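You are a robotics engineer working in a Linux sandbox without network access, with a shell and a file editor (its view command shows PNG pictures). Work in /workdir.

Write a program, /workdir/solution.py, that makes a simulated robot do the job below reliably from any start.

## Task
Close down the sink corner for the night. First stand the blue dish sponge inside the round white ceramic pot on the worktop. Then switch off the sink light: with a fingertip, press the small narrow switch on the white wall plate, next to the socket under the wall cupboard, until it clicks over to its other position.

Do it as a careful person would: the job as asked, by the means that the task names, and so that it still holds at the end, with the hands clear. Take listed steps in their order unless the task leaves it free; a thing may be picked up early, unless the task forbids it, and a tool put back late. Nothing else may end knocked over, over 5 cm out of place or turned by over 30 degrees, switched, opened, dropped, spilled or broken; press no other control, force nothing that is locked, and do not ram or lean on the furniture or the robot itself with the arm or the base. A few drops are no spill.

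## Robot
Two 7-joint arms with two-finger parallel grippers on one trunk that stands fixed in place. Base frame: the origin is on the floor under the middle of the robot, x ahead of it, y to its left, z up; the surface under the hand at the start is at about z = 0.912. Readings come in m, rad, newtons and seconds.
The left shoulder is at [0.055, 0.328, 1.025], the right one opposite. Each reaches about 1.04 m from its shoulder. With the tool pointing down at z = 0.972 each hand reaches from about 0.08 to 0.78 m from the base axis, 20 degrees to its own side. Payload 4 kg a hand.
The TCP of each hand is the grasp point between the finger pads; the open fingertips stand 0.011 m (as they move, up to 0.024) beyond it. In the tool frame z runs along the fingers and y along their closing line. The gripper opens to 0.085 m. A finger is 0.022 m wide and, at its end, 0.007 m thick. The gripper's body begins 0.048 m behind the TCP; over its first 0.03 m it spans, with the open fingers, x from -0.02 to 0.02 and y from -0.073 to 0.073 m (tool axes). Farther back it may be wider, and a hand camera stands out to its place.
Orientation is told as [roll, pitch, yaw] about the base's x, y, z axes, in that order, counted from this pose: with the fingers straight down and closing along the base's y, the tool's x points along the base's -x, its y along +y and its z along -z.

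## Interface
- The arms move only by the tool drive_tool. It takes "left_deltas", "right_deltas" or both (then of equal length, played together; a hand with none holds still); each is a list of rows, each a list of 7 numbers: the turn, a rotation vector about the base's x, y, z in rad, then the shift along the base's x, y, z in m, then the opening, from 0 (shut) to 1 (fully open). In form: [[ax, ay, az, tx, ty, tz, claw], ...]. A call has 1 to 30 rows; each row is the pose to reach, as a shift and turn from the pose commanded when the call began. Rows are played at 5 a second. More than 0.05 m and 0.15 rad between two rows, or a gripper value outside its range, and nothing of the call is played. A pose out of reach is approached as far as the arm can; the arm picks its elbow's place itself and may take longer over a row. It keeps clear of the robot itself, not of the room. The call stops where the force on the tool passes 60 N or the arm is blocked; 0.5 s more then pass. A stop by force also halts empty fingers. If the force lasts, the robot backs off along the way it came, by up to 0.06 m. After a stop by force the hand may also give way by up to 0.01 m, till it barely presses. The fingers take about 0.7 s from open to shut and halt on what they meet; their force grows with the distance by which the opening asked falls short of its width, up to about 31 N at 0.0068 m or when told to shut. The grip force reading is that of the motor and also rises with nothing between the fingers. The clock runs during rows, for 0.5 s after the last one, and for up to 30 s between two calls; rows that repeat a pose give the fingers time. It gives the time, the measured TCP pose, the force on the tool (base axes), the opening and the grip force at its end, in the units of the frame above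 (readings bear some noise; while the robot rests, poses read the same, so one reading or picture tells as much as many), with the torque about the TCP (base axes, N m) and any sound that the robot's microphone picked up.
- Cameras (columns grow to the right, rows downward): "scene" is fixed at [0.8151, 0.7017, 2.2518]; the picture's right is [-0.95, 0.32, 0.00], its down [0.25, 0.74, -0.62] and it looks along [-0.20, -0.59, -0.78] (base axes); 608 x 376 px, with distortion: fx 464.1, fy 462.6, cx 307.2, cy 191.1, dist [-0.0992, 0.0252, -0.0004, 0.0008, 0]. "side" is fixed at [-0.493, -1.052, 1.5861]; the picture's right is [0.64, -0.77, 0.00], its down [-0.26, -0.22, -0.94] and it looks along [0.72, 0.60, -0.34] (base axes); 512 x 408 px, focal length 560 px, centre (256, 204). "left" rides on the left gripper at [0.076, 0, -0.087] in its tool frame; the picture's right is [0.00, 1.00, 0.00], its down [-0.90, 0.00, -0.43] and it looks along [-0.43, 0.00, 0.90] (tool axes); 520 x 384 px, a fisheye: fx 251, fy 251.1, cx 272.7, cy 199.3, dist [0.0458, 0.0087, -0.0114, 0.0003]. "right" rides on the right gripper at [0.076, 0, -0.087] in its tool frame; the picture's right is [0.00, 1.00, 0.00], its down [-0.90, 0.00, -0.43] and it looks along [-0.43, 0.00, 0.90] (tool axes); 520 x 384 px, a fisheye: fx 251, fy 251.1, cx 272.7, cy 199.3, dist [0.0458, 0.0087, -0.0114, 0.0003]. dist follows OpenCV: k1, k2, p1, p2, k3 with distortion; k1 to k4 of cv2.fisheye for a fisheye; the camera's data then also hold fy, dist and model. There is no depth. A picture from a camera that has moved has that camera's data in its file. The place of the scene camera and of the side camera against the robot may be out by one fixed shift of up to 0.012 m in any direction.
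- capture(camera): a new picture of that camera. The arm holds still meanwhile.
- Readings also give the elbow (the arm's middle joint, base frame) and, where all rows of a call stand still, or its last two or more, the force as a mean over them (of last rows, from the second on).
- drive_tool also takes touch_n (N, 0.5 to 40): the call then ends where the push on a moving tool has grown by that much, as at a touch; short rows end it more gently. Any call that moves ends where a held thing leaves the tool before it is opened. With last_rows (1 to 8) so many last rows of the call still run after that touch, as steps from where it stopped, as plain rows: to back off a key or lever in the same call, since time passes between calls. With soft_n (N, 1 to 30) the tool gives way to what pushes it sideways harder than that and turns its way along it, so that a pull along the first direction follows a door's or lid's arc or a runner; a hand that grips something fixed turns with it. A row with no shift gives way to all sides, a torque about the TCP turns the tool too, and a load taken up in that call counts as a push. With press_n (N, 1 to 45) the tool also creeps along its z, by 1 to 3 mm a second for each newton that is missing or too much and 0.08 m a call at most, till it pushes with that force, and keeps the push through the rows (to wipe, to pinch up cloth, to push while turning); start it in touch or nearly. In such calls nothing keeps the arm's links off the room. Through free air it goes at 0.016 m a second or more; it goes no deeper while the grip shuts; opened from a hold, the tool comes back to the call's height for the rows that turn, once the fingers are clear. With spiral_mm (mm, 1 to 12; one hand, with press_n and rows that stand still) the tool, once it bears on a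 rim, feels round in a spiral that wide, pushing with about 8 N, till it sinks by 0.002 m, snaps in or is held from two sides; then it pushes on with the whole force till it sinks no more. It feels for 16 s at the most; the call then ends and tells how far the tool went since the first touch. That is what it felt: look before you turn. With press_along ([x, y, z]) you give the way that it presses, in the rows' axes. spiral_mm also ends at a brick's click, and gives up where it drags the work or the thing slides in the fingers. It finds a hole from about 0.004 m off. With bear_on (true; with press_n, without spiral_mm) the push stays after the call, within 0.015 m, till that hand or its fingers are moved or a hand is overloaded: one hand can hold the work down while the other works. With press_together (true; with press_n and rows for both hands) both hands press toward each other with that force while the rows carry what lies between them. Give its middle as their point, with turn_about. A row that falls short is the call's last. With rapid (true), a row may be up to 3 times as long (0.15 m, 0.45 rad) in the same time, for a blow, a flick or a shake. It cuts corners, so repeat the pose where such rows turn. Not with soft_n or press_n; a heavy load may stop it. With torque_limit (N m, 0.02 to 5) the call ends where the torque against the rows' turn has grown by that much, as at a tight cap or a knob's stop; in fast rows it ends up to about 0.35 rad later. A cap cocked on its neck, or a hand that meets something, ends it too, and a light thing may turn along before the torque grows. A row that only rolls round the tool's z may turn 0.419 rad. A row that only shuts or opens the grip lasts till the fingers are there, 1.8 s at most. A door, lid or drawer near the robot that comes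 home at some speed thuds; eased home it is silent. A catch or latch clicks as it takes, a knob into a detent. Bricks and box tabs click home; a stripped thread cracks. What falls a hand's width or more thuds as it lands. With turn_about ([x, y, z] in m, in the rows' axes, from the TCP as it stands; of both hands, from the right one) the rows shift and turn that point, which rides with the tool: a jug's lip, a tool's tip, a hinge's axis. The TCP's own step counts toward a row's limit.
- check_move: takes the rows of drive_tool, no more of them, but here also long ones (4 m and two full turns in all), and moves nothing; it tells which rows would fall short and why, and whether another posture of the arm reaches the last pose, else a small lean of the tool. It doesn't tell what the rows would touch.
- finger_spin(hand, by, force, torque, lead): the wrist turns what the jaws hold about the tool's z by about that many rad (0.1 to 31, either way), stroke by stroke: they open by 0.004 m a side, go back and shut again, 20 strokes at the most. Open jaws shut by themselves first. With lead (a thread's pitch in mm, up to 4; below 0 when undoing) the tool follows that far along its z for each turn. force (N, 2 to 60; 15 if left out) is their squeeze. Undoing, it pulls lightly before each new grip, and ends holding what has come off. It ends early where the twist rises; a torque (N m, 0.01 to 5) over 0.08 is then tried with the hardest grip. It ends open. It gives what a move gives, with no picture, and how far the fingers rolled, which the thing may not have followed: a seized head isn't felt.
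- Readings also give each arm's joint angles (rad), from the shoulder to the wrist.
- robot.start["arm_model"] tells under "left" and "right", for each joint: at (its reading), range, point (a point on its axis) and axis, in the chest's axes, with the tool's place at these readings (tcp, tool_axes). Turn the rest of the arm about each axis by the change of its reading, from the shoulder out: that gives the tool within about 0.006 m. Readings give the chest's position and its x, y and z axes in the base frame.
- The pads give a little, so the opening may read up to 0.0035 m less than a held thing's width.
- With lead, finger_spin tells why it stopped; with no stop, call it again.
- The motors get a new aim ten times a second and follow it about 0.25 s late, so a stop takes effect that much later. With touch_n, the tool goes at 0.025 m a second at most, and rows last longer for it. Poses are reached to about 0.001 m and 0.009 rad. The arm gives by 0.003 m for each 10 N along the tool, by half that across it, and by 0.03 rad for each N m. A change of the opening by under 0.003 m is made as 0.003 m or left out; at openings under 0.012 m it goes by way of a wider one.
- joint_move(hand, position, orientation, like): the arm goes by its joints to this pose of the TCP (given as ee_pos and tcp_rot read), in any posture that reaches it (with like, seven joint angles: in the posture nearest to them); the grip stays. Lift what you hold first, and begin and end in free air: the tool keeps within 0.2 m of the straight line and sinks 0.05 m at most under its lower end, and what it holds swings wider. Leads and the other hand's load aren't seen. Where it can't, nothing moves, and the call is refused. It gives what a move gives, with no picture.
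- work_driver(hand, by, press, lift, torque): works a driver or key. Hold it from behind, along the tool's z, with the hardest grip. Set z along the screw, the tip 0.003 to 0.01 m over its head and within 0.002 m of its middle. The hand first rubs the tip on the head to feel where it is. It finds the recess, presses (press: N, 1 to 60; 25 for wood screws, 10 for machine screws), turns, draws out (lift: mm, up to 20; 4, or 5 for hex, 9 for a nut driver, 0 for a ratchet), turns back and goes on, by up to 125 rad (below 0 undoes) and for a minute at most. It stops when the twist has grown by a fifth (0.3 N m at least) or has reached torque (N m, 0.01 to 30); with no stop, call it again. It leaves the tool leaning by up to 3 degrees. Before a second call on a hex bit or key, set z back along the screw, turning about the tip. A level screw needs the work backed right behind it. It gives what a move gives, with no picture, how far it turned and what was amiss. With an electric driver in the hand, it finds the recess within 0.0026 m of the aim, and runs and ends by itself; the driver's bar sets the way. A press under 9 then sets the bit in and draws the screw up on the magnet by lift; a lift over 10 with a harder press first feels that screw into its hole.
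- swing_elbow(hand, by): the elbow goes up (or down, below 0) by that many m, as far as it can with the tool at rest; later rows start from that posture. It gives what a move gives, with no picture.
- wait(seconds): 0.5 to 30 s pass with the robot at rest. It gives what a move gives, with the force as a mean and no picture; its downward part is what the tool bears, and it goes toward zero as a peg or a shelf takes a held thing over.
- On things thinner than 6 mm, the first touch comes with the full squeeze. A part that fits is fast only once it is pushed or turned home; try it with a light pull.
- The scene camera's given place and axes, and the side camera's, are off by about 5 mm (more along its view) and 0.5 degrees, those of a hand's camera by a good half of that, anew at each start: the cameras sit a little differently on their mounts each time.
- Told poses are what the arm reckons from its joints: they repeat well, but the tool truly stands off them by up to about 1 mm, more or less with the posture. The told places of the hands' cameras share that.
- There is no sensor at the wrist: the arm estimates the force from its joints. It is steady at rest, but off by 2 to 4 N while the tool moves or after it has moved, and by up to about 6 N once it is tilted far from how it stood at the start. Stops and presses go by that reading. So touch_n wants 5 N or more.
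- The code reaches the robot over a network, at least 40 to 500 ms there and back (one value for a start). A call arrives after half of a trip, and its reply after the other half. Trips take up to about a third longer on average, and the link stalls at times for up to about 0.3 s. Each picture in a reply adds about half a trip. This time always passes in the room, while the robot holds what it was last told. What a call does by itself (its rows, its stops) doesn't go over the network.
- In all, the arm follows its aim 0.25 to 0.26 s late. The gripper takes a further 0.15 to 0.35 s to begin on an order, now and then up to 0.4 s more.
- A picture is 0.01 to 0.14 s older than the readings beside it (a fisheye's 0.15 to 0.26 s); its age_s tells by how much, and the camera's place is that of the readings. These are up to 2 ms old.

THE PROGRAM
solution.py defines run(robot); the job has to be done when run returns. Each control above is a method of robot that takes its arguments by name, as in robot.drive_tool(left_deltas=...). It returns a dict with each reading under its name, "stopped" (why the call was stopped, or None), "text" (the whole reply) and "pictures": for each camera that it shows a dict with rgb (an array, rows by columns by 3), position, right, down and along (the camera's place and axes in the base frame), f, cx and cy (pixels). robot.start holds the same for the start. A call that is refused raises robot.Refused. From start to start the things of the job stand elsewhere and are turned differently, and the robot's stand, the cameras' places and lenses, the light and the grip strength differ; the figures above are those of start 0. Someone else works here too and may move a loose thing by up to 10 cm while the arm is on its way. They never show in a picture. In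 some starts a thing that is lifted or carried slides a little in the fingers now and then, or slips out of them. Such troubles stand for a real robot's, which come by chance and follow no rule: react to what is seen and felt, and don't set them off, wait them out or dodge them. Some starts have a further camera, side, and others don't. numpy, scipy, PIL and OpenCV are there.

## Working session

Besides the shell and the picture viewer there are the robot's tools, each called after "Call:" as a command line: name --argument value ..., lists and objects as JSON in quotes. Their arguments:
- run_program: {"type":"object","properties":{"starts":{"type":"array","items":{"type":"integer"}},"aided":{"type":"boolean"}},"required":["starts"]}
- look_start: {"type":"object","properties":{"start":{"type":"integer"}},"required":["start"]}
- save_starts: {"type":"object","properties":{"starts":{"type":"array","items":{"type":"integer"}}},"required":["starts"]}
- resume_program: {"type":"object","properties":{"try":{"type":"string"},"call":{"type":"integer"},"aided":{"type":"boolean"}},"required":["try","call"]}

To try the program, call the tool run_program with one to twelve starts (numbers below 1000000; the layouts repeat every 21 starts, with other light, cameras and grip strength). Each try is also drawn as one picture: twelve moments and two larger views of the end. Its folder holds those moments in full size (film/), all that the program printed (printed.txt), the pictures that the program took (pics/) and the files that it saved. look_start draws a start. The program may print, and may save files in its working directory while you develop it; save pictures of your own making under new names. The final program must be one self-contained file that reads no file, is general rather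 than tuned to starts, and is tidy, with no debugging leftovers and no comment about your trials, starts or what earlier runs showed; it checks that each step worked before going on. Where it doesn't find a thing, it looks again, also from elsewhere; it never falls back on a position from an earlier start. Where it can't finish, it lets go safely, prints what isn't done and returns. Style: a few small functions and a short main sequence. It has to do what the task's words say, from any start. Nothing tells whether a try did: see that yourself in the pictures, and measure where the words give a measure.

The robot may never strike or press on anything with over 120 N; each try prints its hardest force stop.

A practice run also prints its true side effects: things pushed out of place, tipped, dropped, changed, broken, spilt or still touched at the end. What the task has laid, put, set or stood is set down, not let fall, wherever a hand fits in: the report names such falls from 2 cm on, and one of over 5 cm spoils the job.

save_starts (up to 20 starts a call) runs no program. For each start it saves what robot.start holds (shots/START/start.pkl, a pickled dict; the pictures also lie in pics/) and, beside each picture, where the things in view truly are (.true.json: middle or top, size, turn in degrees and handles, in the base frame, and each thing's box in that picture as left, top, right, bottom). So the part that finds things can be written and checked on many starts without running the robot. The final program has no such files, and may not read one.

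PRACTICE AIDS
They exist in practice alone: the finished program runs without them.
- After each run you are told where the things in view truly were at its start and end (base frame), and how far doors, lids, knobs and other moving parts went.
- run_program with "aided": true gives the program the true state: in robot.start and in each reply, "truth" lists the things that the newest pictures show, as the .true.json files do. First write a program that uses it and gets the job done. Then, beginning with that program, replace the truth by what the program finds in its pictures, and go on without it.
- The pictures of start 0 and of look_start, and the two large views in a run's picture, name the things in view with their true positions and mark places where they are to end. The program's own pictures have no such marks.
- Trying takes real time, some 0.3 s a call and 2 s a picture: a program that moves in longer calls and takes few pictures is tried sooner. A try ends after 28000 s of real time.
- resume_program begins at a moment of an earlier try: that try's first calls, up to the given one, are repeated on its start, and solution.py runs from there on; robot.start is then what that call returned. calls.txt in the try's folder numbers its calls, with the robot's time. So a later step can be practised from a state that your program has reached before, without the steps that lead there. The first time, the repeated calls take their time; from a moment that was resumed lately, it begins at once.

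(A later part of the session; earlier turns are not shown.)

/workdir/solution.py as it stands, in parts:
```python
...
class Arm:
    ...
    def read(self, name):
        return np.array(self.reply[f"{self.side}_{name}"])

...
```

```bash
cd /workdir && cat dev/build.sh && bash dev/build.sh final && wc solution.py && sed -n 1,380p solution.py
```

```text
cd /workdir; cat src/a_head.py src/b_vision.py src/c_arm.py src/d_job.py > /tmp/s.py
if [ "$1" = final ]; then grep -v 'DEBUG' /tmp/s.py > solution.py; else cat /tmp/s.py dev/wrap.py $1 > solution.py; fi; python -m py_compile solution.py; wc -l solution.py
723 solution.py
  723  4365 34953 solution.py
"""Stand the dish sponge in the ceramic pot, then switch the sink light off.

Poses are 4x4 matrices in the base frame, lengths are metres. The kitchen frame has its origin on the
floor under the light switch, x into the wall and y towards the sink; it is found in the pictures.
"""
from contextlib import suppress
from itertools import accumulate, chain, product

import cv2
import numpy as np
from numpy.linalg import inv, norm
from scipy import ndimage
from scipy.optimize import least_squares
from scipy.spatial.transform import Rotation

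# Sizes of the furniture and of the things.
WORKTOP_Z, SWITCH_Z = 0.912, 1.193
WORKTOP_FRONT, STOVE_SIDE, SINK_SIDE = -0.636, -0.222, 0.195
RIM_Z, POT_DEPTH = WORKTOP_Z + 0.104, 0.068
POT_MOUTH = np.array([0.049, 0.032])
POT_BOX = (-0.065, -0.043, -0.104), (0.065, 0.043, -0.004)
SPONGE = np.array([0.068, 0.024, 0.092])
FURNITURE = [((-0.65, -2, 0), (1, 2, WORKTOP_Z)),  # worktop
             ((0, -2, 0), (1, 2, 3)),  # wall
             ((-0.335, -2, 1.35), (1, 0.10, 3)),  # wall cupboard
             ((-0.37, -0.20, 1.41), (1, -0.14, 1.51)),  # its knob
             ((-0.41, -2, 1.35), (1, STOVE_SIDE, 3)),  # microwave
             ((-0.70, -2, 0), (1, STOVE_SIDE, 0.96)),  # stove
             ((-0.10, -2, 0), (1, STOVE_SIDE, 1.19)),  # its back panel
             ((-0.35, -0.54, 0), (1, -0.29, 1.18)),  # kettle
             ((-0.34, 0.50, 0), (1, 0.90, 1.33))]  # tap
ROBOT_BODY = [((-0.09, -0.04, 0), (-0.01, 0.04, 1.5)), ((-0.09, -0.09, 1.5), (0.08, 0.09, 1.65))]
# Balls that cover the hand's body and its camera: x, y, z in the tool frame, and radius.
HAND = [*((0, 0, -z, 0.043) for z in (0.11, 0.16, 0.21, 0.26)), (0, 0, -0.07, 0.023), (-0.04, 0, -0.11, 0.028),
        (0.08, 0, -0.10, 0.03), (0.05, -0.025, -0.15, 0.03), (0.05, 0.025, -0.15, 0.03)]
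OPEN = 0.085
PARKED = 80  # bearing of a parked hand from its shoulder
FINGERTIP, CAMERA, SIGHT = np.array([(-0.011, 0, 0.024), (0.076, 0, -0.087), (-0.26, 0, 0.966)])
# Where to look for things: a point of the kitchen, and the camera's distance, bearing and tilt.
VIEWPOINTS = [((-0.45, -0.02, 0.97), 0.38, 0, 30), ((-0.22, 0.02, 0.97), 0.38, 0, 60),
              ((-0.09, 0.05, 1.07), 0.30, 10, 72), ((-0.09, -0.08, 1.07), 0.30, -10, 72),
              ((-0.30, -0.12, 0.97), 0.38, -35, 50), ((-0.50, -0.12, 0.97), 0.38, -35, 25),
              ((-0.50, 0.12, 0.97), 0.38, 35, 25), ((-0.30, 0.12, 0.97), 0.38, 35, 50)]
SWITCH_VIEWPOINTS = [((0, -0.02, SWITCH_Z), *camera) for camera in ((0.26, 0, 88), (0.34, -20, 80), (0.30, 20, 88))]


class Failed(Exception):
    """A step that can't be finished."""


# ---- geometry

def frame(place=(0, 0, 0), rotation=np.eye(3)):
    """Pose from a place and a rotation matrix; both may be arrays of them."""
    place, rotation = np.asarray(place, float), np.asarray(rotation)
    pose = np.zeros(np.broadcast_shapes(place.shape[:-1], rotation.shape[:-2]) + (4, 4))
    pose[..., :3, :3], pose[..., :3, 3], pose[..., 3, 3] = rotation, place, 1
    return pose


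def turn(axes, *degrees):
    """Pose turned about its own axes, such as "ZY", by these angles."""
    angles = np.stack(np.broadcast_arrays(*degrees), -1)
    matrices = Rotation.from_euler(axes, angles.reshape(-1, len(axes)), degrees=True).as_matrix()
    return frame(rotation=matrices.reshape(angles.shape[:-1] + (3, 3)))


def shift(x=0.0, y=0.0, z=0.0):
    return frame(np.stack(np.broadcast_arrays(x, y, z), -1))


def level(x, y, yaw):
    return shift(x, y) @ turn("Z", yaw)


def pointing(bearing, tilt):
    """Attitude of the tool with the camera on top, tilted from straight down towards this bearing."""
    return turn("ZYZ", bearing, 180 - tilt, 180)


def apply(pose, points):
    return points @ np.swapaxes(pose[..., :3, :3], -1, -2) + pose[..., None, :3, 3]


def offset(start, end):
    """Rotation vector and shift that lead from one pose to the other."""
    spin = Rotation.from_matrix(end[..., :3, :3] @ np.swapaxes(start[..., :3, :3], -1, -2))
    return np.concatenate([spin.as_rotvec(), end[..., :3, 3] - start[..., :3, 3]], -1)


def apart(first, second):
    return norm(first[:3, 3] - second[:3, 3])


# ---- pictures

class View:
    """A picture with its camera, which may be moved by a pose."""

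    def __init__(self, picture, moved=np.eye(4)):
        self.eye = apply(moved, np.asarray(picture["position"]))[0]
        self.axes = np.array([picture[name] for name in ("right", "down", "along")]) @ moved[:3, :3].T
        self.focal = np.array([picture["f"], picture.get("fy", picture["f"])])
        self.centre = np.array([picture["cx"], picture["cy"]])
        self.fisheye = picture.get("model") == "fisheye"
        self.dist = np.asarray(picture.get("dist", np.zeros(5)), float)
        rgb = cv2.GaussianBlur(np.asarray(picture["rgb"], np.float32), (0, 0), 0.6)
        red, green, blue = np.moveaxis(np.log(rgb + 10), -1, 0)
        self.blueness = blue - np.maximum(red, green)
        self.light = np.log(np.maximum(rgb[..., 2], 0.3 * np.percentile(rgb[..., 2], 80)) + 30)
        self.light[ndimage.binary_dilation(self.blueness > 0.4, iterations=2)] = np.nan

    def pixels(self, points):
        """Where points appear; NaN for those well outside the lens's field."""
        x, y, z = np.moveaxis(((points - self.eye) @ self.axes.T).astype(np.float32), -1, 0)
        k, off = self.dist.astype(np.float32), np.hypot(x, y) + 1e-9
        if self.fisheye:
            r = np.arctan2(off, z)
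            bent = r * np.polyval([k[3], k[2], k[1], k[0], 1], r * r)
        else:
            r = off / np.maximum(z, 1e-3)
            bent = r * np.polyval([k[4], k[1], k[0], 1], r * r)
        scale = np.where(r < (1.05 if self.fisheye else 1.3), bent / off, np.nan)
        return np.stack([x * scale, y * scale], -1) * self.focal + self.centre

    def rays(self, pixels):
        undistort = cv2.fisheye.undistortPoints if self.fisheye else cv2.undistortPoints
        flat = undistort(((pixels - self.centre) / self.focal)[:, None], np.eye(3), self.dist)[:, 0]
        rays = np.c_[flat, np.ones(len(flat))] @ self.axes
        return rays / norm(rays, axis=1, keepdims=True)

    def meets(self, ray, z):
        """Where a ray reaches this height."""
        return self.eye + ray * (z - self.eye[2]) / ray[2]

    def brightness(self, points):
        """Log brightness at points; NaN where they aren't shown."""
        u, v = np.moveaxis(np.nan_to_num(self.pixels(points), nan=-9), -1, 0)
        return ndimage.map_coordinates(self.light, [v, u], order=1, cval=np.nan)


def search(views, edges, place, span, step, widths, full):
    """Pose place(a, b, c) at which the edges show best, and how well each of them shows (NaN if hidden).

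    Each edge is a point and the direction to its darker side. The grid gets finer with each of the widths.
    """
    def contrast(grid, width):
        bright, dark = (apply(place(*grid.T), edges[:, :3] + way * width * edges[:, 3:]) for way in (-1, 1))
        return np.hstack([np.tanh((view.brightness(bright) - view.brightness(dark)) / full) for view in views])

    best, span, step = np.zeros(3), np.array(span), np.array(step)
    for width in widths:
        grid = best + step * np.array(list(product(*(range(-round(n), round(n) + 1) for n in span / step))))
        scores = [np.nansum(contrast(part, width), 1) for part in np.array_split(grid, len(grid) // 4000 + 1)]
        best, span, step = grid[np.concatenate(scores).argmax()], step * 2, step / 3
    return place(*best), contrast(best[None], widths[-1])[0]


def line(start, end, darker, count):
    return np.c_[np.linspace(start, end, count), np.tile(darker, (count, 1))]


def find_kitchen(views):
    """Kitchen frame, from the edges of the worktop, or None."""
    corner = WORKTOP_FRONT, STOVE_SIDE, WORKTOP_Z
    edges = np.r_[line(corner, (-0.02, STOVE_SIDE, WORKTOP_Z), (0, -1, 0), 24),
                  line(corner, (WORKTOP_FRONT, 1.0, WORKTOP_Z), (-1, 0, 0), 40)]
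    kitchen, shown = search(views, edges, lambda x, y, yaw: level(0.95 + x, y, yaw),
                            (0.3, 0.9, 15), (0.025, 0.025, 2.5), (0.025, 0.012, 0.008), 0.4)
    return kitchen if np.nansum(shown) > 25 else None


def find_fingers(view):
    """How well the open fingertips show in a view given in the tool's frame, and by how much they seem shifted."""
    front, back, inner, outer, z = 0.0085, -0.0115, 0.0435, 0.0505, 0.009
    finger = np.r_[line((front, inner + 0.001, z), (front, outer - 0.001, z), (-0.8, 0, -0.6), 8),
                   line((front, inner, z), (back, inner, z), (0, 1, 0), 10)[1:-1],
                   line((back, inner, z), (back, inner, z - 0.03), (0, 1, 0), 10)[1:-1],
                   line((front, outer, z), (front, outer, z - 0.008), (0, -1, 0), 10)[1:-1]]
    seeming, shown = search([view], np.r_[finger, finger * (1, -1, 1, 1, -1, 1)], shift,
                            (0.012,) * 3, (0.0015,) * 3, (0.0015, 0.0007, 0.0005), 1.0)
    return np.nansum(shown), seeming[:3, 3]


def find_pot(view, kitchen, last):
    """Pose of the pot's mouth, a dark oval in a bright rim, at its last pose or anywhere on the worktop, or None."""
    ring = turn("Z", np.arange(0, 360, 10))[:, :3, 0]
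    edges = np.c_[ring * np.append(POT_MOUTH, 0), -ring]
    for around, span in (last, (0.005, 0.005, 0)), (kitchen @ shift(-0.32, -0.02, RIM_Z), (0.30, 0.22, 90)):
        if around is not None:
            pot, shown = search([view], edges, lambda x, y, yaw: around @ level(x, y, yaw),
                                span, (0.005, 0.005, 15), (0.004, 0.003, 0.002), 0.15)
            faintest = ndimage.uniform_filter1d(np.nan_to_num(shown, nan=1), 6, mode="wrap").min()
            if np.nansum(shown) > len(shown) / 3 and np.nanmean(shown) + faintest > 0.87:
                return pot
    return None


def find_plate(view, kitchen):
    """Pose of the middle of the switch plate, from its outline and that of the socket beside it, or None."""
    sides = [line((0, y + half_y * (a + 0.8 * b), half_z * (b + 0.8 * a)),
                  (0, y + half_y * (a - 0.8 * b), half_z * (b - 0.8 * a)), (0, a, b), 6)
             for y, half_y, half_z in ((0, 0.034, 0.058), (-0.081, 0.043, 0.043))
             for a, b in ((1, 0), (-1, 0), (0, 1), (0, -1))]
    plate, shown = search([view], np.vstack(sides), lambda x, y, z: kitchen @ shift(x, y, SWITCH_Z + z),
                          (0.04, 0.08, 0.04), (0.01, 0.004, 0.004), (0.004, 0.002, 0.0012), 0.15)
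    return plate if np.nansum(shown) > 0.4 * len(shown) else None


def blue_outline(view, kitchen, palest):
    """Rays to the outline of the largest deep blue patch over the worktop, with its paler parts, or None."""
    seeds = ndimage.binary_opening(view.blueness > 0.5)
    labels, count = ndimage.label(seeds)
    for index in np.argsort(-np.bincount(labels[seeds], minlength=count + 1))[:min(count, 8)]:
        core = labels == index
        ray = view.rays(np.argwhere(core).mean(0)[None, ::-1])[0]
        x, y, _ = apply(inv(kitchen), view.meets(ray, WORKTOP_Z + 0.05))[0]
        if core.sum() > 40 and ray[2] < 0 and -0.8 < x < 0.2 and -0.5 < y < 0.5:
            patch = ndimage.binary_propagation(core, mask=view.blueness > np.median(view.blueness) + palest)
            outline = patch & ~ndimage.binary_erosion(patch)
            return view.rays(np.argwhere(outline)[:, ::-1].astype(float))
    return None


def outline_errors(view, rays, sponge):
    """By how much the sponge at this pose would stick out of the seen outline, in 24 directions."""
    axis = rays.mean(0) / norm(rays.mean(0))
    around = turn("Z", np.arange(0, 360, 15))[:, :2, 0] @ np.linalg.svd(axis[None])[2][1:]
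    corners = apply(sponge, np.array(list(product((-0.5, 0.5), repeat=3))) * SPONGE) - view.eye
    model, seen = (((points / (points @ axis)[:, None]) @ around.T).max(0) for points in (corners, rays))
    return (model - seen) * norm(sponge[:3, 3] - view.eye)


def find_sponge(view, kitchen, height):
    """Pose of the sponge, standing or lying on the worktop, that fills its outline, or None.

    Where the outline leaves a doubt, the pose with its middle at this height is preferred.
    """
    outlines, fits = [blue_outline(view, kitchen, palest) for palest in (0.22, 0.32)], []
    if outlines[0] is None:
        return None
    for rays, rest, yaw in product(outlines, turn("XY", (0, 90, 0), (0, 0, 90)), range(5, 180, 45)):
        rest = shift(z=WORKTOP_Z + np.abs(rest[2, :3]) @ SPONGE / 2) @ rest
        x, y, _ = view.meets(rays.mean(0), rest[2, 3])
        fit = least_squares(lambda p: outline_errors(view, rays, level(*p) @ rest), (x, y, yaw), x_scale=(1, 1, 1500))
        fits.append((np.sqrt(np.mean(fit.fun ** 2)) + min(abs(rest[2, 3] - height), 0.001), level(*fit.x) @ rest))
    misfit, sponge = min(fits, key=lambda fit: fit[0])
    return sponge if misfit < 0.004 else None


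def shows_sponge(view, kitchen, sponge, margin):
    """Whether the sponge is seen at about this pose; a part of it may be hidden."""
    rays = blue_outline(view, kitchen, 0.5)
    if rays is None:
        return False
    errors = outline_errors(view, rays, sponge)
    return abs(errors.min()) < margin and errors.reshape(2, -1).sum(0).min() > -margin


# ---- the arm

class Arm:
    """One arm: its newest readings, a model to rehearse moves on, and the moves themselves."""

    def __init__(self, robot, side):
        self.robot, self.side, self.outward, self.reply = robot, side, 1 if side == "left" else -1, robot.start
        model = robot.start["arm_model"][side]
        chest = frame(robot.start["chest position"], np.transpose(robot.start["chest axes"]))
        self.home, (self.low, self.high) = np.array(model["at"]), np.transpose(model["range"])
        self.pivots, self.axes = apply(chest, np.array(model["point"])), np.array(model["axis"]) @ chest[:3, :3].T
        self.home_tool = chest @ frame(model["tcp"], np.transpose(model["tool_axes"]))
        self.gap, self.finger_fits, self.heard = OPEN, [], ""

    def read(self, name):
        return np.array(self.reply[f"{self.side}_{name}"])

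    @property
    def tool(self):
        told = Rotation.from_euler("xyz", self.read("tcp_rot")).as_matrix()
        return frame(self.read("ee_pos"), told @ np.diag([-1, 1, -1]))

    def holds(self):
        return self.read("grip_force") > 0.5 and 0.004 < self.read("finger_gap") < SPONGE[0]

    def is_near(self, pose):
        """Whether the camera would have much the same view from this pose."""
        angle = norm(offset(self.tool, pose)[:3])
        return angle < 0.35 and apart(self.tool, pose) < 0.025 + 0.15 * angle

    def look(self):
        """A new picture. The clearest sight of the fingertips so far tells how the camera sits on its mount."""
        picture = self.robot.capture(camera=self.side)["pictures"][self.side]
        if self.gap == OPEN:
            self.finger_fits.append(find_fingers(View(picture, inv(self.tool))))
        _, error = max(self.finger_fits, key=lambda fit: fit[0])
        return View(picture, frame(-self.tool[:3, :3] @ error))

    def move(self, goal, step=0.03, **options):
        """Go straight to a pose. Only a touch that was asked for may end the move early."""
        change = offset(self.tool, goal)
        count = int(np.clip(np.ceil(max(norm(change[:3]) / 0.12, norm(change[3:]) / step)), 1, 29))
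        rows = [[*(change * k / count).tolist(), self.gap / OPEN] for k in (*range(1, count + 1), count)]
        self.reply = self.robot.drive_tool(**{f"{self.side}_deltas": rows}, **options)
        self.heard += self.reply.get("heard") or ""
        if not options and (self.reply["stopped"] or apart(self.tool, goal) > 0.03):
            raise Failed(f"the hand didn't get where it was sent ({self.reply['stopped'] or 'out of reach'})")

    def feel_to(self, goal, force, step=0.005):
        """Go slowly towards a pose till the hand meets something. Gives the distance that is left."""
        self.move(goal, step, touch_n=force)
        return apart(self.tool, goal)

    def travel(self, poses):
        for pose in poses:
            if norm(offset(self.tool, pose)) > 0.001:
                self.move(pose)

    def grip(self, gap):
        self.gap = gap
        self.move(self.tool)

    def swing(self, bearing, roll=0):
        """Take the hand round the shoulder, close by it, to this bearing, and roll it by so many degrees."""
        x, y, _ = self.tool[:3, 3] - self.pivots[1]
        bearings = np.linspace(np.degrees(np.arctan2(y, x)), bearing, 3)
        arc = shift(*self.pivots[1, :2], 1.15) @ turn("Z", bearings[1:]) @ shift(0.29) @ turn("Z", -bearings[0])
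        self.travel(arc @ frame(rotation=self.tool[:3, :3]) @ turn("Z", (roll / 2, roll)))

    def park(self):
        """Put the hand beside the robot, clear of the furniture, rolling the wrist away from its limit."""
        self.swing(self.outward * PARKED, -self.outward * np.degrees(self.read("joint angles")[6]) / 3)

    def unwind(self):
        """Bring the joints to the middle of their ranges, with the hand ahead of the shoulder."""
        self.park()
        self.reply = self.robot.joint_move(hand=self.side, position=self.tool[:3, 3].tolist(),
                                           orientation=[0, 0, self.outward * np.radians(PARKED - 180)],
                                           like=[0, 0, 0, 1.6, 0, 1.6, 0])
        self.swing(0)

    def posture(self, joints):
        """Pivots, axes and tool pose for each row of joint angles."""
        spins = Rotation.from_rotvec(((joints - self.home)[..., None] * self.axes).reshape(-1, 3))
        steps = frame(self.pivots, spins.as_matrix().reshape(-1, 7, 3, 3)) @ frame(-self.pivots)
        links = np.stack(list(accumulate(np.swapaxes(steps, 0, 1), np.matmul)), 1)
        axes = np.einsum("nkij,kj->nki", links[..., :3, :3], self.axes)
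        return apply(links, self.pivots[:, None])[:, :, 0], axes, links[:, -1] @ self.home_tool

    def balls(self, joints):
        """Centres and radii of balls that cover the arm and the hand."""
        pivots, _, tool = self.posture(joints)
        upper, fore = (np.linspace(pivots[:, a], pivots[:, a + 2], n, axis=1)[:, 1:] for a, n in ((1, 3), (3, 6)))
        finger = np.array([(0, 0.004 + self.gap / 2, -0.004, 0.012), (0, 0.01 + self.gap / 2, -0.04, 0.02),
                           (0, 0.035 + self.gap / 5, -0.07, 0.023)])
        hand = np.r_[finger, finger * (1, -1, 1, 1), HAND]
        return np.hstack([upper, fore, apply(tool, hand[:, :3])]), np.r_[[0.07] * 2, [0.055] * 5, hand[:, 3]]

    def room(self, joints, boxes):
        """Least distance, in radii, from a ball's centre to boxes given as frame, low and high corner."""
        centres, radii = self.balls(joints)
        inside = [(apply(inv(pose), centres), low, high) for pose, low, high in boxes]
        return (np.min([norm(p - np.clip(p, low, high), axis=-1) for p, low, high in inside], 0) / radii).min(-1)

    def strain(self, joints):
        """How far each joint is into the last stretch before its limit."""
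        return joints - np.clip(joints, self.low + 0.35, self.high - 0.35)

    def track(self, joints, goals):
        """Joint angles with which the arm would follow the tool to poses near by."""
        for _ in range(3):
            pivots, axes, tool = self.posture(joints)
            columns = np.concatenate([axes, np.cross(axes, tool[:, None, :3, 3] - pivots)], -1)
            jacobian, relief = np.swapaxes(columns, 1, 2), -0.05 * self.strain(joints)[..., None]
            relief[:, 3] = 0
            wanted = offset(tool, goals)[..., None] - jacobian @ relief
            change = columns @ np.linalg.solve(jacobian @ columns + 1e-4 * np.eye(6), wanted) + relief
            joints = np.clip(joints + np.clip(change[..., 0], -0.3, 0.3), self.low, self.high)
        return joints

    def rehearse(self, routes, boxes, steps=12):
```

```bash
cd /workdir && sed -n 381,800p solution.py
```

```text
        """Cost of each route of poses: low with room to spare, infinite if blocked or out of reach."""
        joints = np.tile(self.read("joint angles"), (len(routes), 1))
        costs, alive = np.zeros(len(routes)), np.arange(len(routes))
        least = min(1.1, 0.9 * self.room(joints[:1], boxes)[0])
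        for leg, left in product(range(routes.shape[1]), range(steps, 0, -1)):
            tool = self.posture(joints)[2]
            change = offset(tool, routes[alive, leg]) / left
            goals = frame(tool[:, :3, 3] + change[:, 3:],
                          Rotation.from_rotvec(change[:, :3]).as_matrix() @ tool[:, :3, :3])
            after = self.track(joints, goals)
            room, miss = self.room(after, boxes), norm(offset(self.posture(after)[2], goals), axis=1)
            costs[alive] += (0.1 * norm(after - joints, axis=1) + (self.strain(after) ** 2).sum(1)
                             + np.maximum(1.8 - room, 0) ** 2)
            good = (room > least) & (miss < 0.004)
            costs[alive[~good]] = np.inf
            alive, joints = alive[good], after[good]
            if not good.any():
                break
        return costs


# ---- planning

class Job:
    """The working arm, where things were last seen, and the tool's pose in the sponge's frame while it's held."""

    def __init__(self, robot):
        arms = [Arm(robot, side) for side in ("left", "right")]
        self.first_views = [View(robot.start["pictures"][name]) for name in ("scene", "left", "right")]
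        self.kitchen, self.pot, self.sponge, self.held = find_kitchen(self.first_views), None, None, None
        if self.kitchen is None:
            for arm, bearing in product(arms, (-20, 20)):
                arm.swing(bearing)
                self.first_views.append(arm.look())
            self.kitchen = found(find_kitchen(self.first_views), "worktop")
        self.arm, idle = sorted(arms, key=lambda arm: norm(arm.pivots[1] - self.kitchen[:3, 3]))
        if abs((inv(self.kitchen) @ idle.tool)[1, 3]) < 0.75:
            idle.park()
        self.arm.unwind()

    def plan(self, options):
        """The best of the options (route, dislike, note) as a way, led into by one more pose, and its note."""
        options = list(options)
        if not options:
            raise Failed("there is no free way for the arm")
        routes, dislikes, notes = zip(*options)
        boxes = [(np.eye(4), *box) for box in ROBOT_BODY] + [(self.kitchen, *box) for box in FURNITURE]
        if self.pot is not None:
            boxes.append((self.pot, *POT_BOX))
        leads = [self.arm.tool] + [self.kitchen @ shift(x, 0, 1.15) @ pointing(bearing, tilt) for x in (-0.55, -0.45)
                                   for bearing, tilt in ((-90, 0), (0, 45), (90, 0))]
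        ways = np.array([[lead, *route] for lead in leads for route in routes])
        costs = self.arm.rehearse(ways, boxes) + np.tile(dislikes, len(leads))
        if np.isinf(costs.min()):
            raise Failed("there is no free way for the arm")
        return ways[costs.argmin()], notes[costs.argmin() % len(routes)]

    def can(self, options):
        with suppress(Failed):
            return bool(self.plan(options))
        return False

    def look_at(self, point, distance, bearing, tilt):
        """Picture of a point of the kitchen, taken from about this distance, bearing and tilt."""
        x, y, _ = point - apply(inv(self.kitchen), self.arm.pivots)[1]
        bearing += np.degrees(np.arctan2(y, x)) / 2
        way, _ = self.plan(([self.kitchen @ shift(*point) @ pointing(bearing + aside, tilt + up)
                             @ frame(-CAMERA - SIGHT * distance * (1 - nearer))],
                            abs(aside) / 50 + abs(up) / 20 + 3 * nearer, None)
                           for aside, up, nearer in product((0, -20, 20, -40, 40), (0, -10, 10), (0, 0.2)))
        self.arm.travel(way)
        return self.arm.look()

    def look_from(self, viewpoints):
        """Pictures from those of the viewpoints that the arm gets to, taken as they are asked for."""
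        for viewpoint in viewpoints:
            with suppress(Failed):
                yield self.look_at(*viewpoint)

    def close_in(self, options, observe):
        """Go to where the best of options() begins and observe a picture, till that no longer changes the route."""
        way, _ = self.plan(options())
        for _ in range(5):
            self.arm.travel(way[:2])
            observe(self.arm.look())
            way, note = self.plan((route, dislike - self.arm.is_near(route[0]), note)
                                  for route, dislike, note in options())
            if self.arm.is_near(way[1]):
                return way[1:], note
        raise Failed("things don't stay in their places")

    def check_hold(self):
        if not self.arm.holds():
            raise Failed("the sponge isn't in the fingers")

    def rise(self):
        """Lift the hand over the pot's height, and open it if it holds nothing."""
        self.arm.travel([shift(z=max(RIM_Z + 0.11 - self.arm.tool[2, 3], 0)) @ self.arm.tool])
        if not self.arm.holds():
            self.held = None
            self.arm.grip(OPEN)


def found(pose, name):
    if pose is None:
        raise Failed(f"the {name} isn't seen")
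    return pose


def backed_off(tool):
    """Pose above and behind this one, from which the camera sees what lies between the fingers there."""
    return shift(z=0.07) @ tool @ shift(z=-0.08)


def grasps(sponge):
    """Ways to take the sponge by one end: tool pose, the same in the sponge's frame, and a dislike."""
    for end, bearing, tilt in product(sponge @ turn("X", (0, 180)), (0, 90, 180, 270), (0, 15, 30, 45, 55, 63, 72, 80)):
        wide = bearing % 180 == 90
        depth = 0.002 if wide else 0.004 + 0.012 * np.cos(np.radians(tilt))
        tool = end @ shift(z=SPONGE[2] / 2 - depth) @ pointing(bearing, tilt)
        tool[2, 3] = max(tool[2, 3], WORKTOP_Z + 0.027)
        if tool[2, 2] < -0.1 and abs(tool[2, 1]) < 0.1 and apply(tool, CAMERA)[0, 2] > WORKTOP_Z + 0.05:
            yield tool, inv(end) @ tool, 2.0 * wide + abs(tilt - 30) / 100


def width_between(held):
    """The sponge's width between the fingers."""
    return np.abs(held[:3, 1]) @ SPONGE


def seats_in(pot):
    """Places for the sponge's foot in the pot, each with its skew against the length of the mouth."""
    return [(pot @ shift(z=-POT_DEPTH), skew) for skew in (0, -12, 12)]


def seats_beside(job):
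    """Free places for the sponge's foot on the worktop, those in its middle first."""
    seats = [job.kitchen @ level(x, y, yaw) @ shift(z=WORKTOP_Z)
             for x, y, yaw in product((-0.43, -0.54, -0.32), (0, -0.12, 0.12), (90, 45, 135, 0))]
    return [(seat, 0) for seat in seats if norm(seat[:2, 3] - job.pot[:2, 3]) > 0.15]


def inward(job, pose):
    """Shift that brings a pose well inside the worktop's edges, where a carried thing is safe."""
    x, y, _ = (inv(job.kitchen) @ pose)[:3, 3]
    inside = max(x, WORKTOP_FRONT + 0.12), np.clip(y, STOVE_SIDE + 0.12, SINK_SIDE - 0.12)
    return job.kitchen[:3, :2] @ np.subtract(inside, (x, y))


def placings(job, held, seats):
    """Options to set the held sponge on a seat: poses to look from, over the seat, on it and clear of it."""
    for (seat, skew), way in product(seats, (0, 180)):
        down = seat @ turn("Z", way + skew) @ shift(z=SPONGE[2] / 2) @ held
        over = shift(z=RIM_Z + 0.022 - seat[2, 3]) @ down
        ahead = np.cross(over[:3, 1], (0, 0, -1))
        look = seat @ turn("Z", 2 * skew) @ inv(seat) @ frame(-ahead * (0.06 + 0.14 * ahead @ over[:3, 2])) @ over
        yield [look, over, down, backed_off(down)], abs(skew) / 6 + 100 * norm(inward(job, look)) ** 2, None


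def transfers(job, sponge, seats):
    """Options to take the sponge and set it on a seat: poses to hover, grasp and lift, then those to set it."""
    drawn_in = frame(inward(job, sponge))
    if apart(drawn_in @ sponge, job.pot) < 0.15:
        drawn_in = np.eye(4)
    for tool, held, dislike in grasps(sponge):
        for route, more, _ in placings(job, held, seats):
            lifted = shift(z=route[0][2, 3] - tool[2, 3]) @ drawn_in @ tool
            yield [backed_off(tool), tool, lifted, *route], dislike + more, held


def can_bring(job, seats):
    return job.can(transfers(job, job.sponge, seats) if job.held is None else placings(job, job.held, seats))


def stopover(job):
    """A seat on the worktop that the sponge can be brought to and from which, taken anew, it gets into the pot."""
    for seat in seats_beside(job):
        if can_bring(job, [seat]) and job.can(transfers(job, seat[0] @ shift(z=SPONGE[2] / 2), seats_in(job.pot))):
            return seat
    raise Failed("there is no free way for the arm")


# ---- the steps

def survey(job, views):
    """Look over the worktop, first in these views, till pot and sponge are found. True if it stands in the pot."""
    pot = sponge = None
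    for view in chain(views, job.look_from(VIEWPOINTS)):
        if pot is None:
            pot = find_pot(view, job.kitchen, job.pot)
        if sponge is None and job.held is None:
            sponge = find_sponge(view, job.kitchen, WORKTOP_Z + SPONGE[2] / 2)
        if pot is not None:
            job.pot, job.sponge = pot, sponge
            if job.held is None and shows_sponge(view, job.kitchen, pot @ shift(z=SPONGE[2] / 2 - POT_DEPTH), 0.02):
                return True
            if job.held is not None or (sponge is not None and norm(offset(pot, sponge)[3:5]) > 0.05):
                return False
    raise Failed(f"the {'pot' if pot is None else 'sponge'} isn't seen")


def pick_up(job, seats):
    """Take the sponge so that it can be set on one of the seats."""
    def observe(view):
        pot = find_pot(view, job.kitchen, job.pot)
        job.pot = job.pot if pot is None else pot
        job.sponge = found(find_sponge(view, job.kitchen, job.sponge[2, 3]), "sponge")

    (hover, grasp, lifted, *_), held = job.close_in(lambda: transfers(job, job.sponge, seats), observe)
    job.arm.travel([hover])
    if job.arm.feel_to(grasp, 10) > 0.005:
        raise Failed("the hand met something on its way to the sponge")
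    if not shows_sponge(job.arm.look(), job.kitchen, job.sponge, 0.01):
        raise Failed("the sponge isn't between the fingers")
    job.arm.grip(width_between(held) - 0.014)
    job.check_hold()
    job.held = held
    job.arm.move(lifted, step=0.02)
    job.check_hold()


def set_down(job, over, down, clear):
    """Lower the sponge and let go of it. False, with the sponge still held, if it catches well short of its seat."""
    job.arm.move(over)
    job.check_hold()
    pot = find_pot(job.arm.look(), job.kitchen, job.pot)
    if pot is not None and apart(pot, job.pot) > 0.025:
        raise Failed("the pot has been moved")
    if job.arm.feel_to(down, 6) > 0.035:
        job.arm.move(over)
        job.check_hold()
        return False
    job.arm.grip(width_between(job.held) + 0.01)
    job.held = None
    job.arm.move(clear, step=0.015)
    job.arm.grip(OPEN)
    return True


def put_aside(job, seats):
    way, _ = job.plan(placings(job, job.held, seats))
    job.arm.travel(way[:2])
    if not set_down(job, *way[2:]):
        raise Failed("something is in the sponge's way on the worktop")


def put_in_pot(job):
    """Aim at the pot from close by and stand the held sponge in it. False if that can't be done with this grip."""
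    def options():
        return placings(job, job.held, seats_in(job.pot))

    def observe(view):
        job.check_hold()
        job.pot = found(find_pot(view, job.kitchen, job.pot), "pot")

    return job.can(options()) and set_down(job, *job.close_in(options, observe)[0][1:])


def move_sponge(job):
    """Bring the sponge into the pot or, where it has to be taken anew for that, to a stopover."""
    if job.held is None:
        pick_up(job, seats_in(job.pot) if can_bring(job, seats_in(job.pot)) else [stopover(job)])
    if not put_in_pot(job):
        put_aside(job, [stopover(job)])


def stow_sponge(job):
    """Work till the sponge is seen standing in the pot."""
    views = list(job.look_from(VIEWPOINTS[:2]))
    job.kitchen = found(find_kitchen(job.first_views + views), "worktop")
    for _ in range(8):
        if survey(job, views):
            return
        try:
            move_sponge(job)
        except Failed as reason:
            print(f"Looking again: {reason}.")
            job.rise()
        views = [job.arm.look()]
    if not survey(job, views):
        raise Failed("the sponge didn't get there in eight attempts")


def locate_plate(job):
    for view in job.look_from(SWITCH_VIEWPOINTS):
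        plate = find_plate(view, job.kitchen)
        if plate is not None:
            return plate
    raise Failed("the switch plate isn't seen")


def push_lever(job, plate, clearance):
    """Feel for the plate above the lever, then go down along it with a fingertip. True if the switch clicks."""
    arm, out = job.arm, -plate[:3, 0]
    (lead, ready, touch, _), _ = job.plan(
        ([plate @ shift(x, 0, z) @ pointing(bearing, tilt) @ frame(-FINGERTIP)
          for x, z in ((-0.025, 0.024), (0, 0.024), (-0.005, 0))], abs(bearing) / 30 + abs(tilt - 92) / 16, None)
        for bearing, tilt in product((0, -15, 15, -30, 30), (80, 85, 92, 100)))
    arm.travel([lead, ready])
    arm.heard = ""
    arm.move(frame(-0.015 * out) @ touch, step=0.002, touch_n=6)
    arm.move(frame(clearance * out) @ arm.tool)
    for _ in range(14):
        arm.move(shift(z=-0.004) @ arm.tool)
        if "click" in arm.heard or norm(arm.read("force")) > 45 or arm.tool[2, 3] < touch[2, 3] - 0.032:
            break
    arm.move(frame(0.03 * out + (0, 0, 0.015)) @ arm.tool, step=0.01)
    return "click" in arm.heard


def switch_off(job):
    """Press the switch over and draw the hand back."""
    job.arm.grip(0)
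    for aside, clearance in (0, 0.005), (0, 0.003), (0.006, 0.004), (-0.006, 0.004):
        plate = locate_plate(job)
        job.kitchen, away = shift(z=-plate[2, 3]) @ plate, job.arm.tool
        clicked = push_lever(job, plate @ shift(y=aside), clearance)
        job.arm.travel(job.plan([([away], 0, None)])[0])
        if clicked:
            return
    raise Failed("the switch didn't click")


def let_go(job):
    """Stand the sponge on the worktop if it's still held, and lift the hand clear."""
    job.rise()
    if job.held is not None:
        put_aside(job, seats_beside(job))


def run(robot):
    job, undone = None, "the sponge isn't in the pot and the light isn't switched off"
    try:
        job = Job(robot)
        stow_sponge(job)
        undone = "the light isn't switched off"
        switch_off(job)
        print("Done: the sponge stands in the pot and the switch has clicked over.")
    except (Failed, robot.Refused) as reason:
        print(f"Not done: {undone}, because {reason}.")
        if job is not None:
            with suppress(Failed, robot.Refused):
                let_go(job)
```

```bash
cd /workdir && awk 'length>120{print FILENAME": "FNR}' solution.py; grep -n -i "debug\|truth\|open(" solution.py; python -m pyflakes solution.py 2>&1 | head; python - <<'E'
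import ast,re
s=open('solution.py').read()
t=ast.parse(s)
names=[]
for n in ast.walk(t):
    if isinstance(n,(ast.FunctionDef,ast.ClassDef)): names.append(n.name)
for n in t.body:
    if isinstance(n,ast.Assign):
        for x in ast.walk(n.targets[0]):
            if isinstance(x,ast.Name): names.append(x.id)
    if isinstance(n,(ast.Import,ast.ImportFrom)):
        names+= [a.asname or a.name for a in n.names]
print([n for n in names if len(re.findall(r'\b'+n+r'\b',s))<2])
E
```

```text
python3.13: No module named pyflakes
['run']
```

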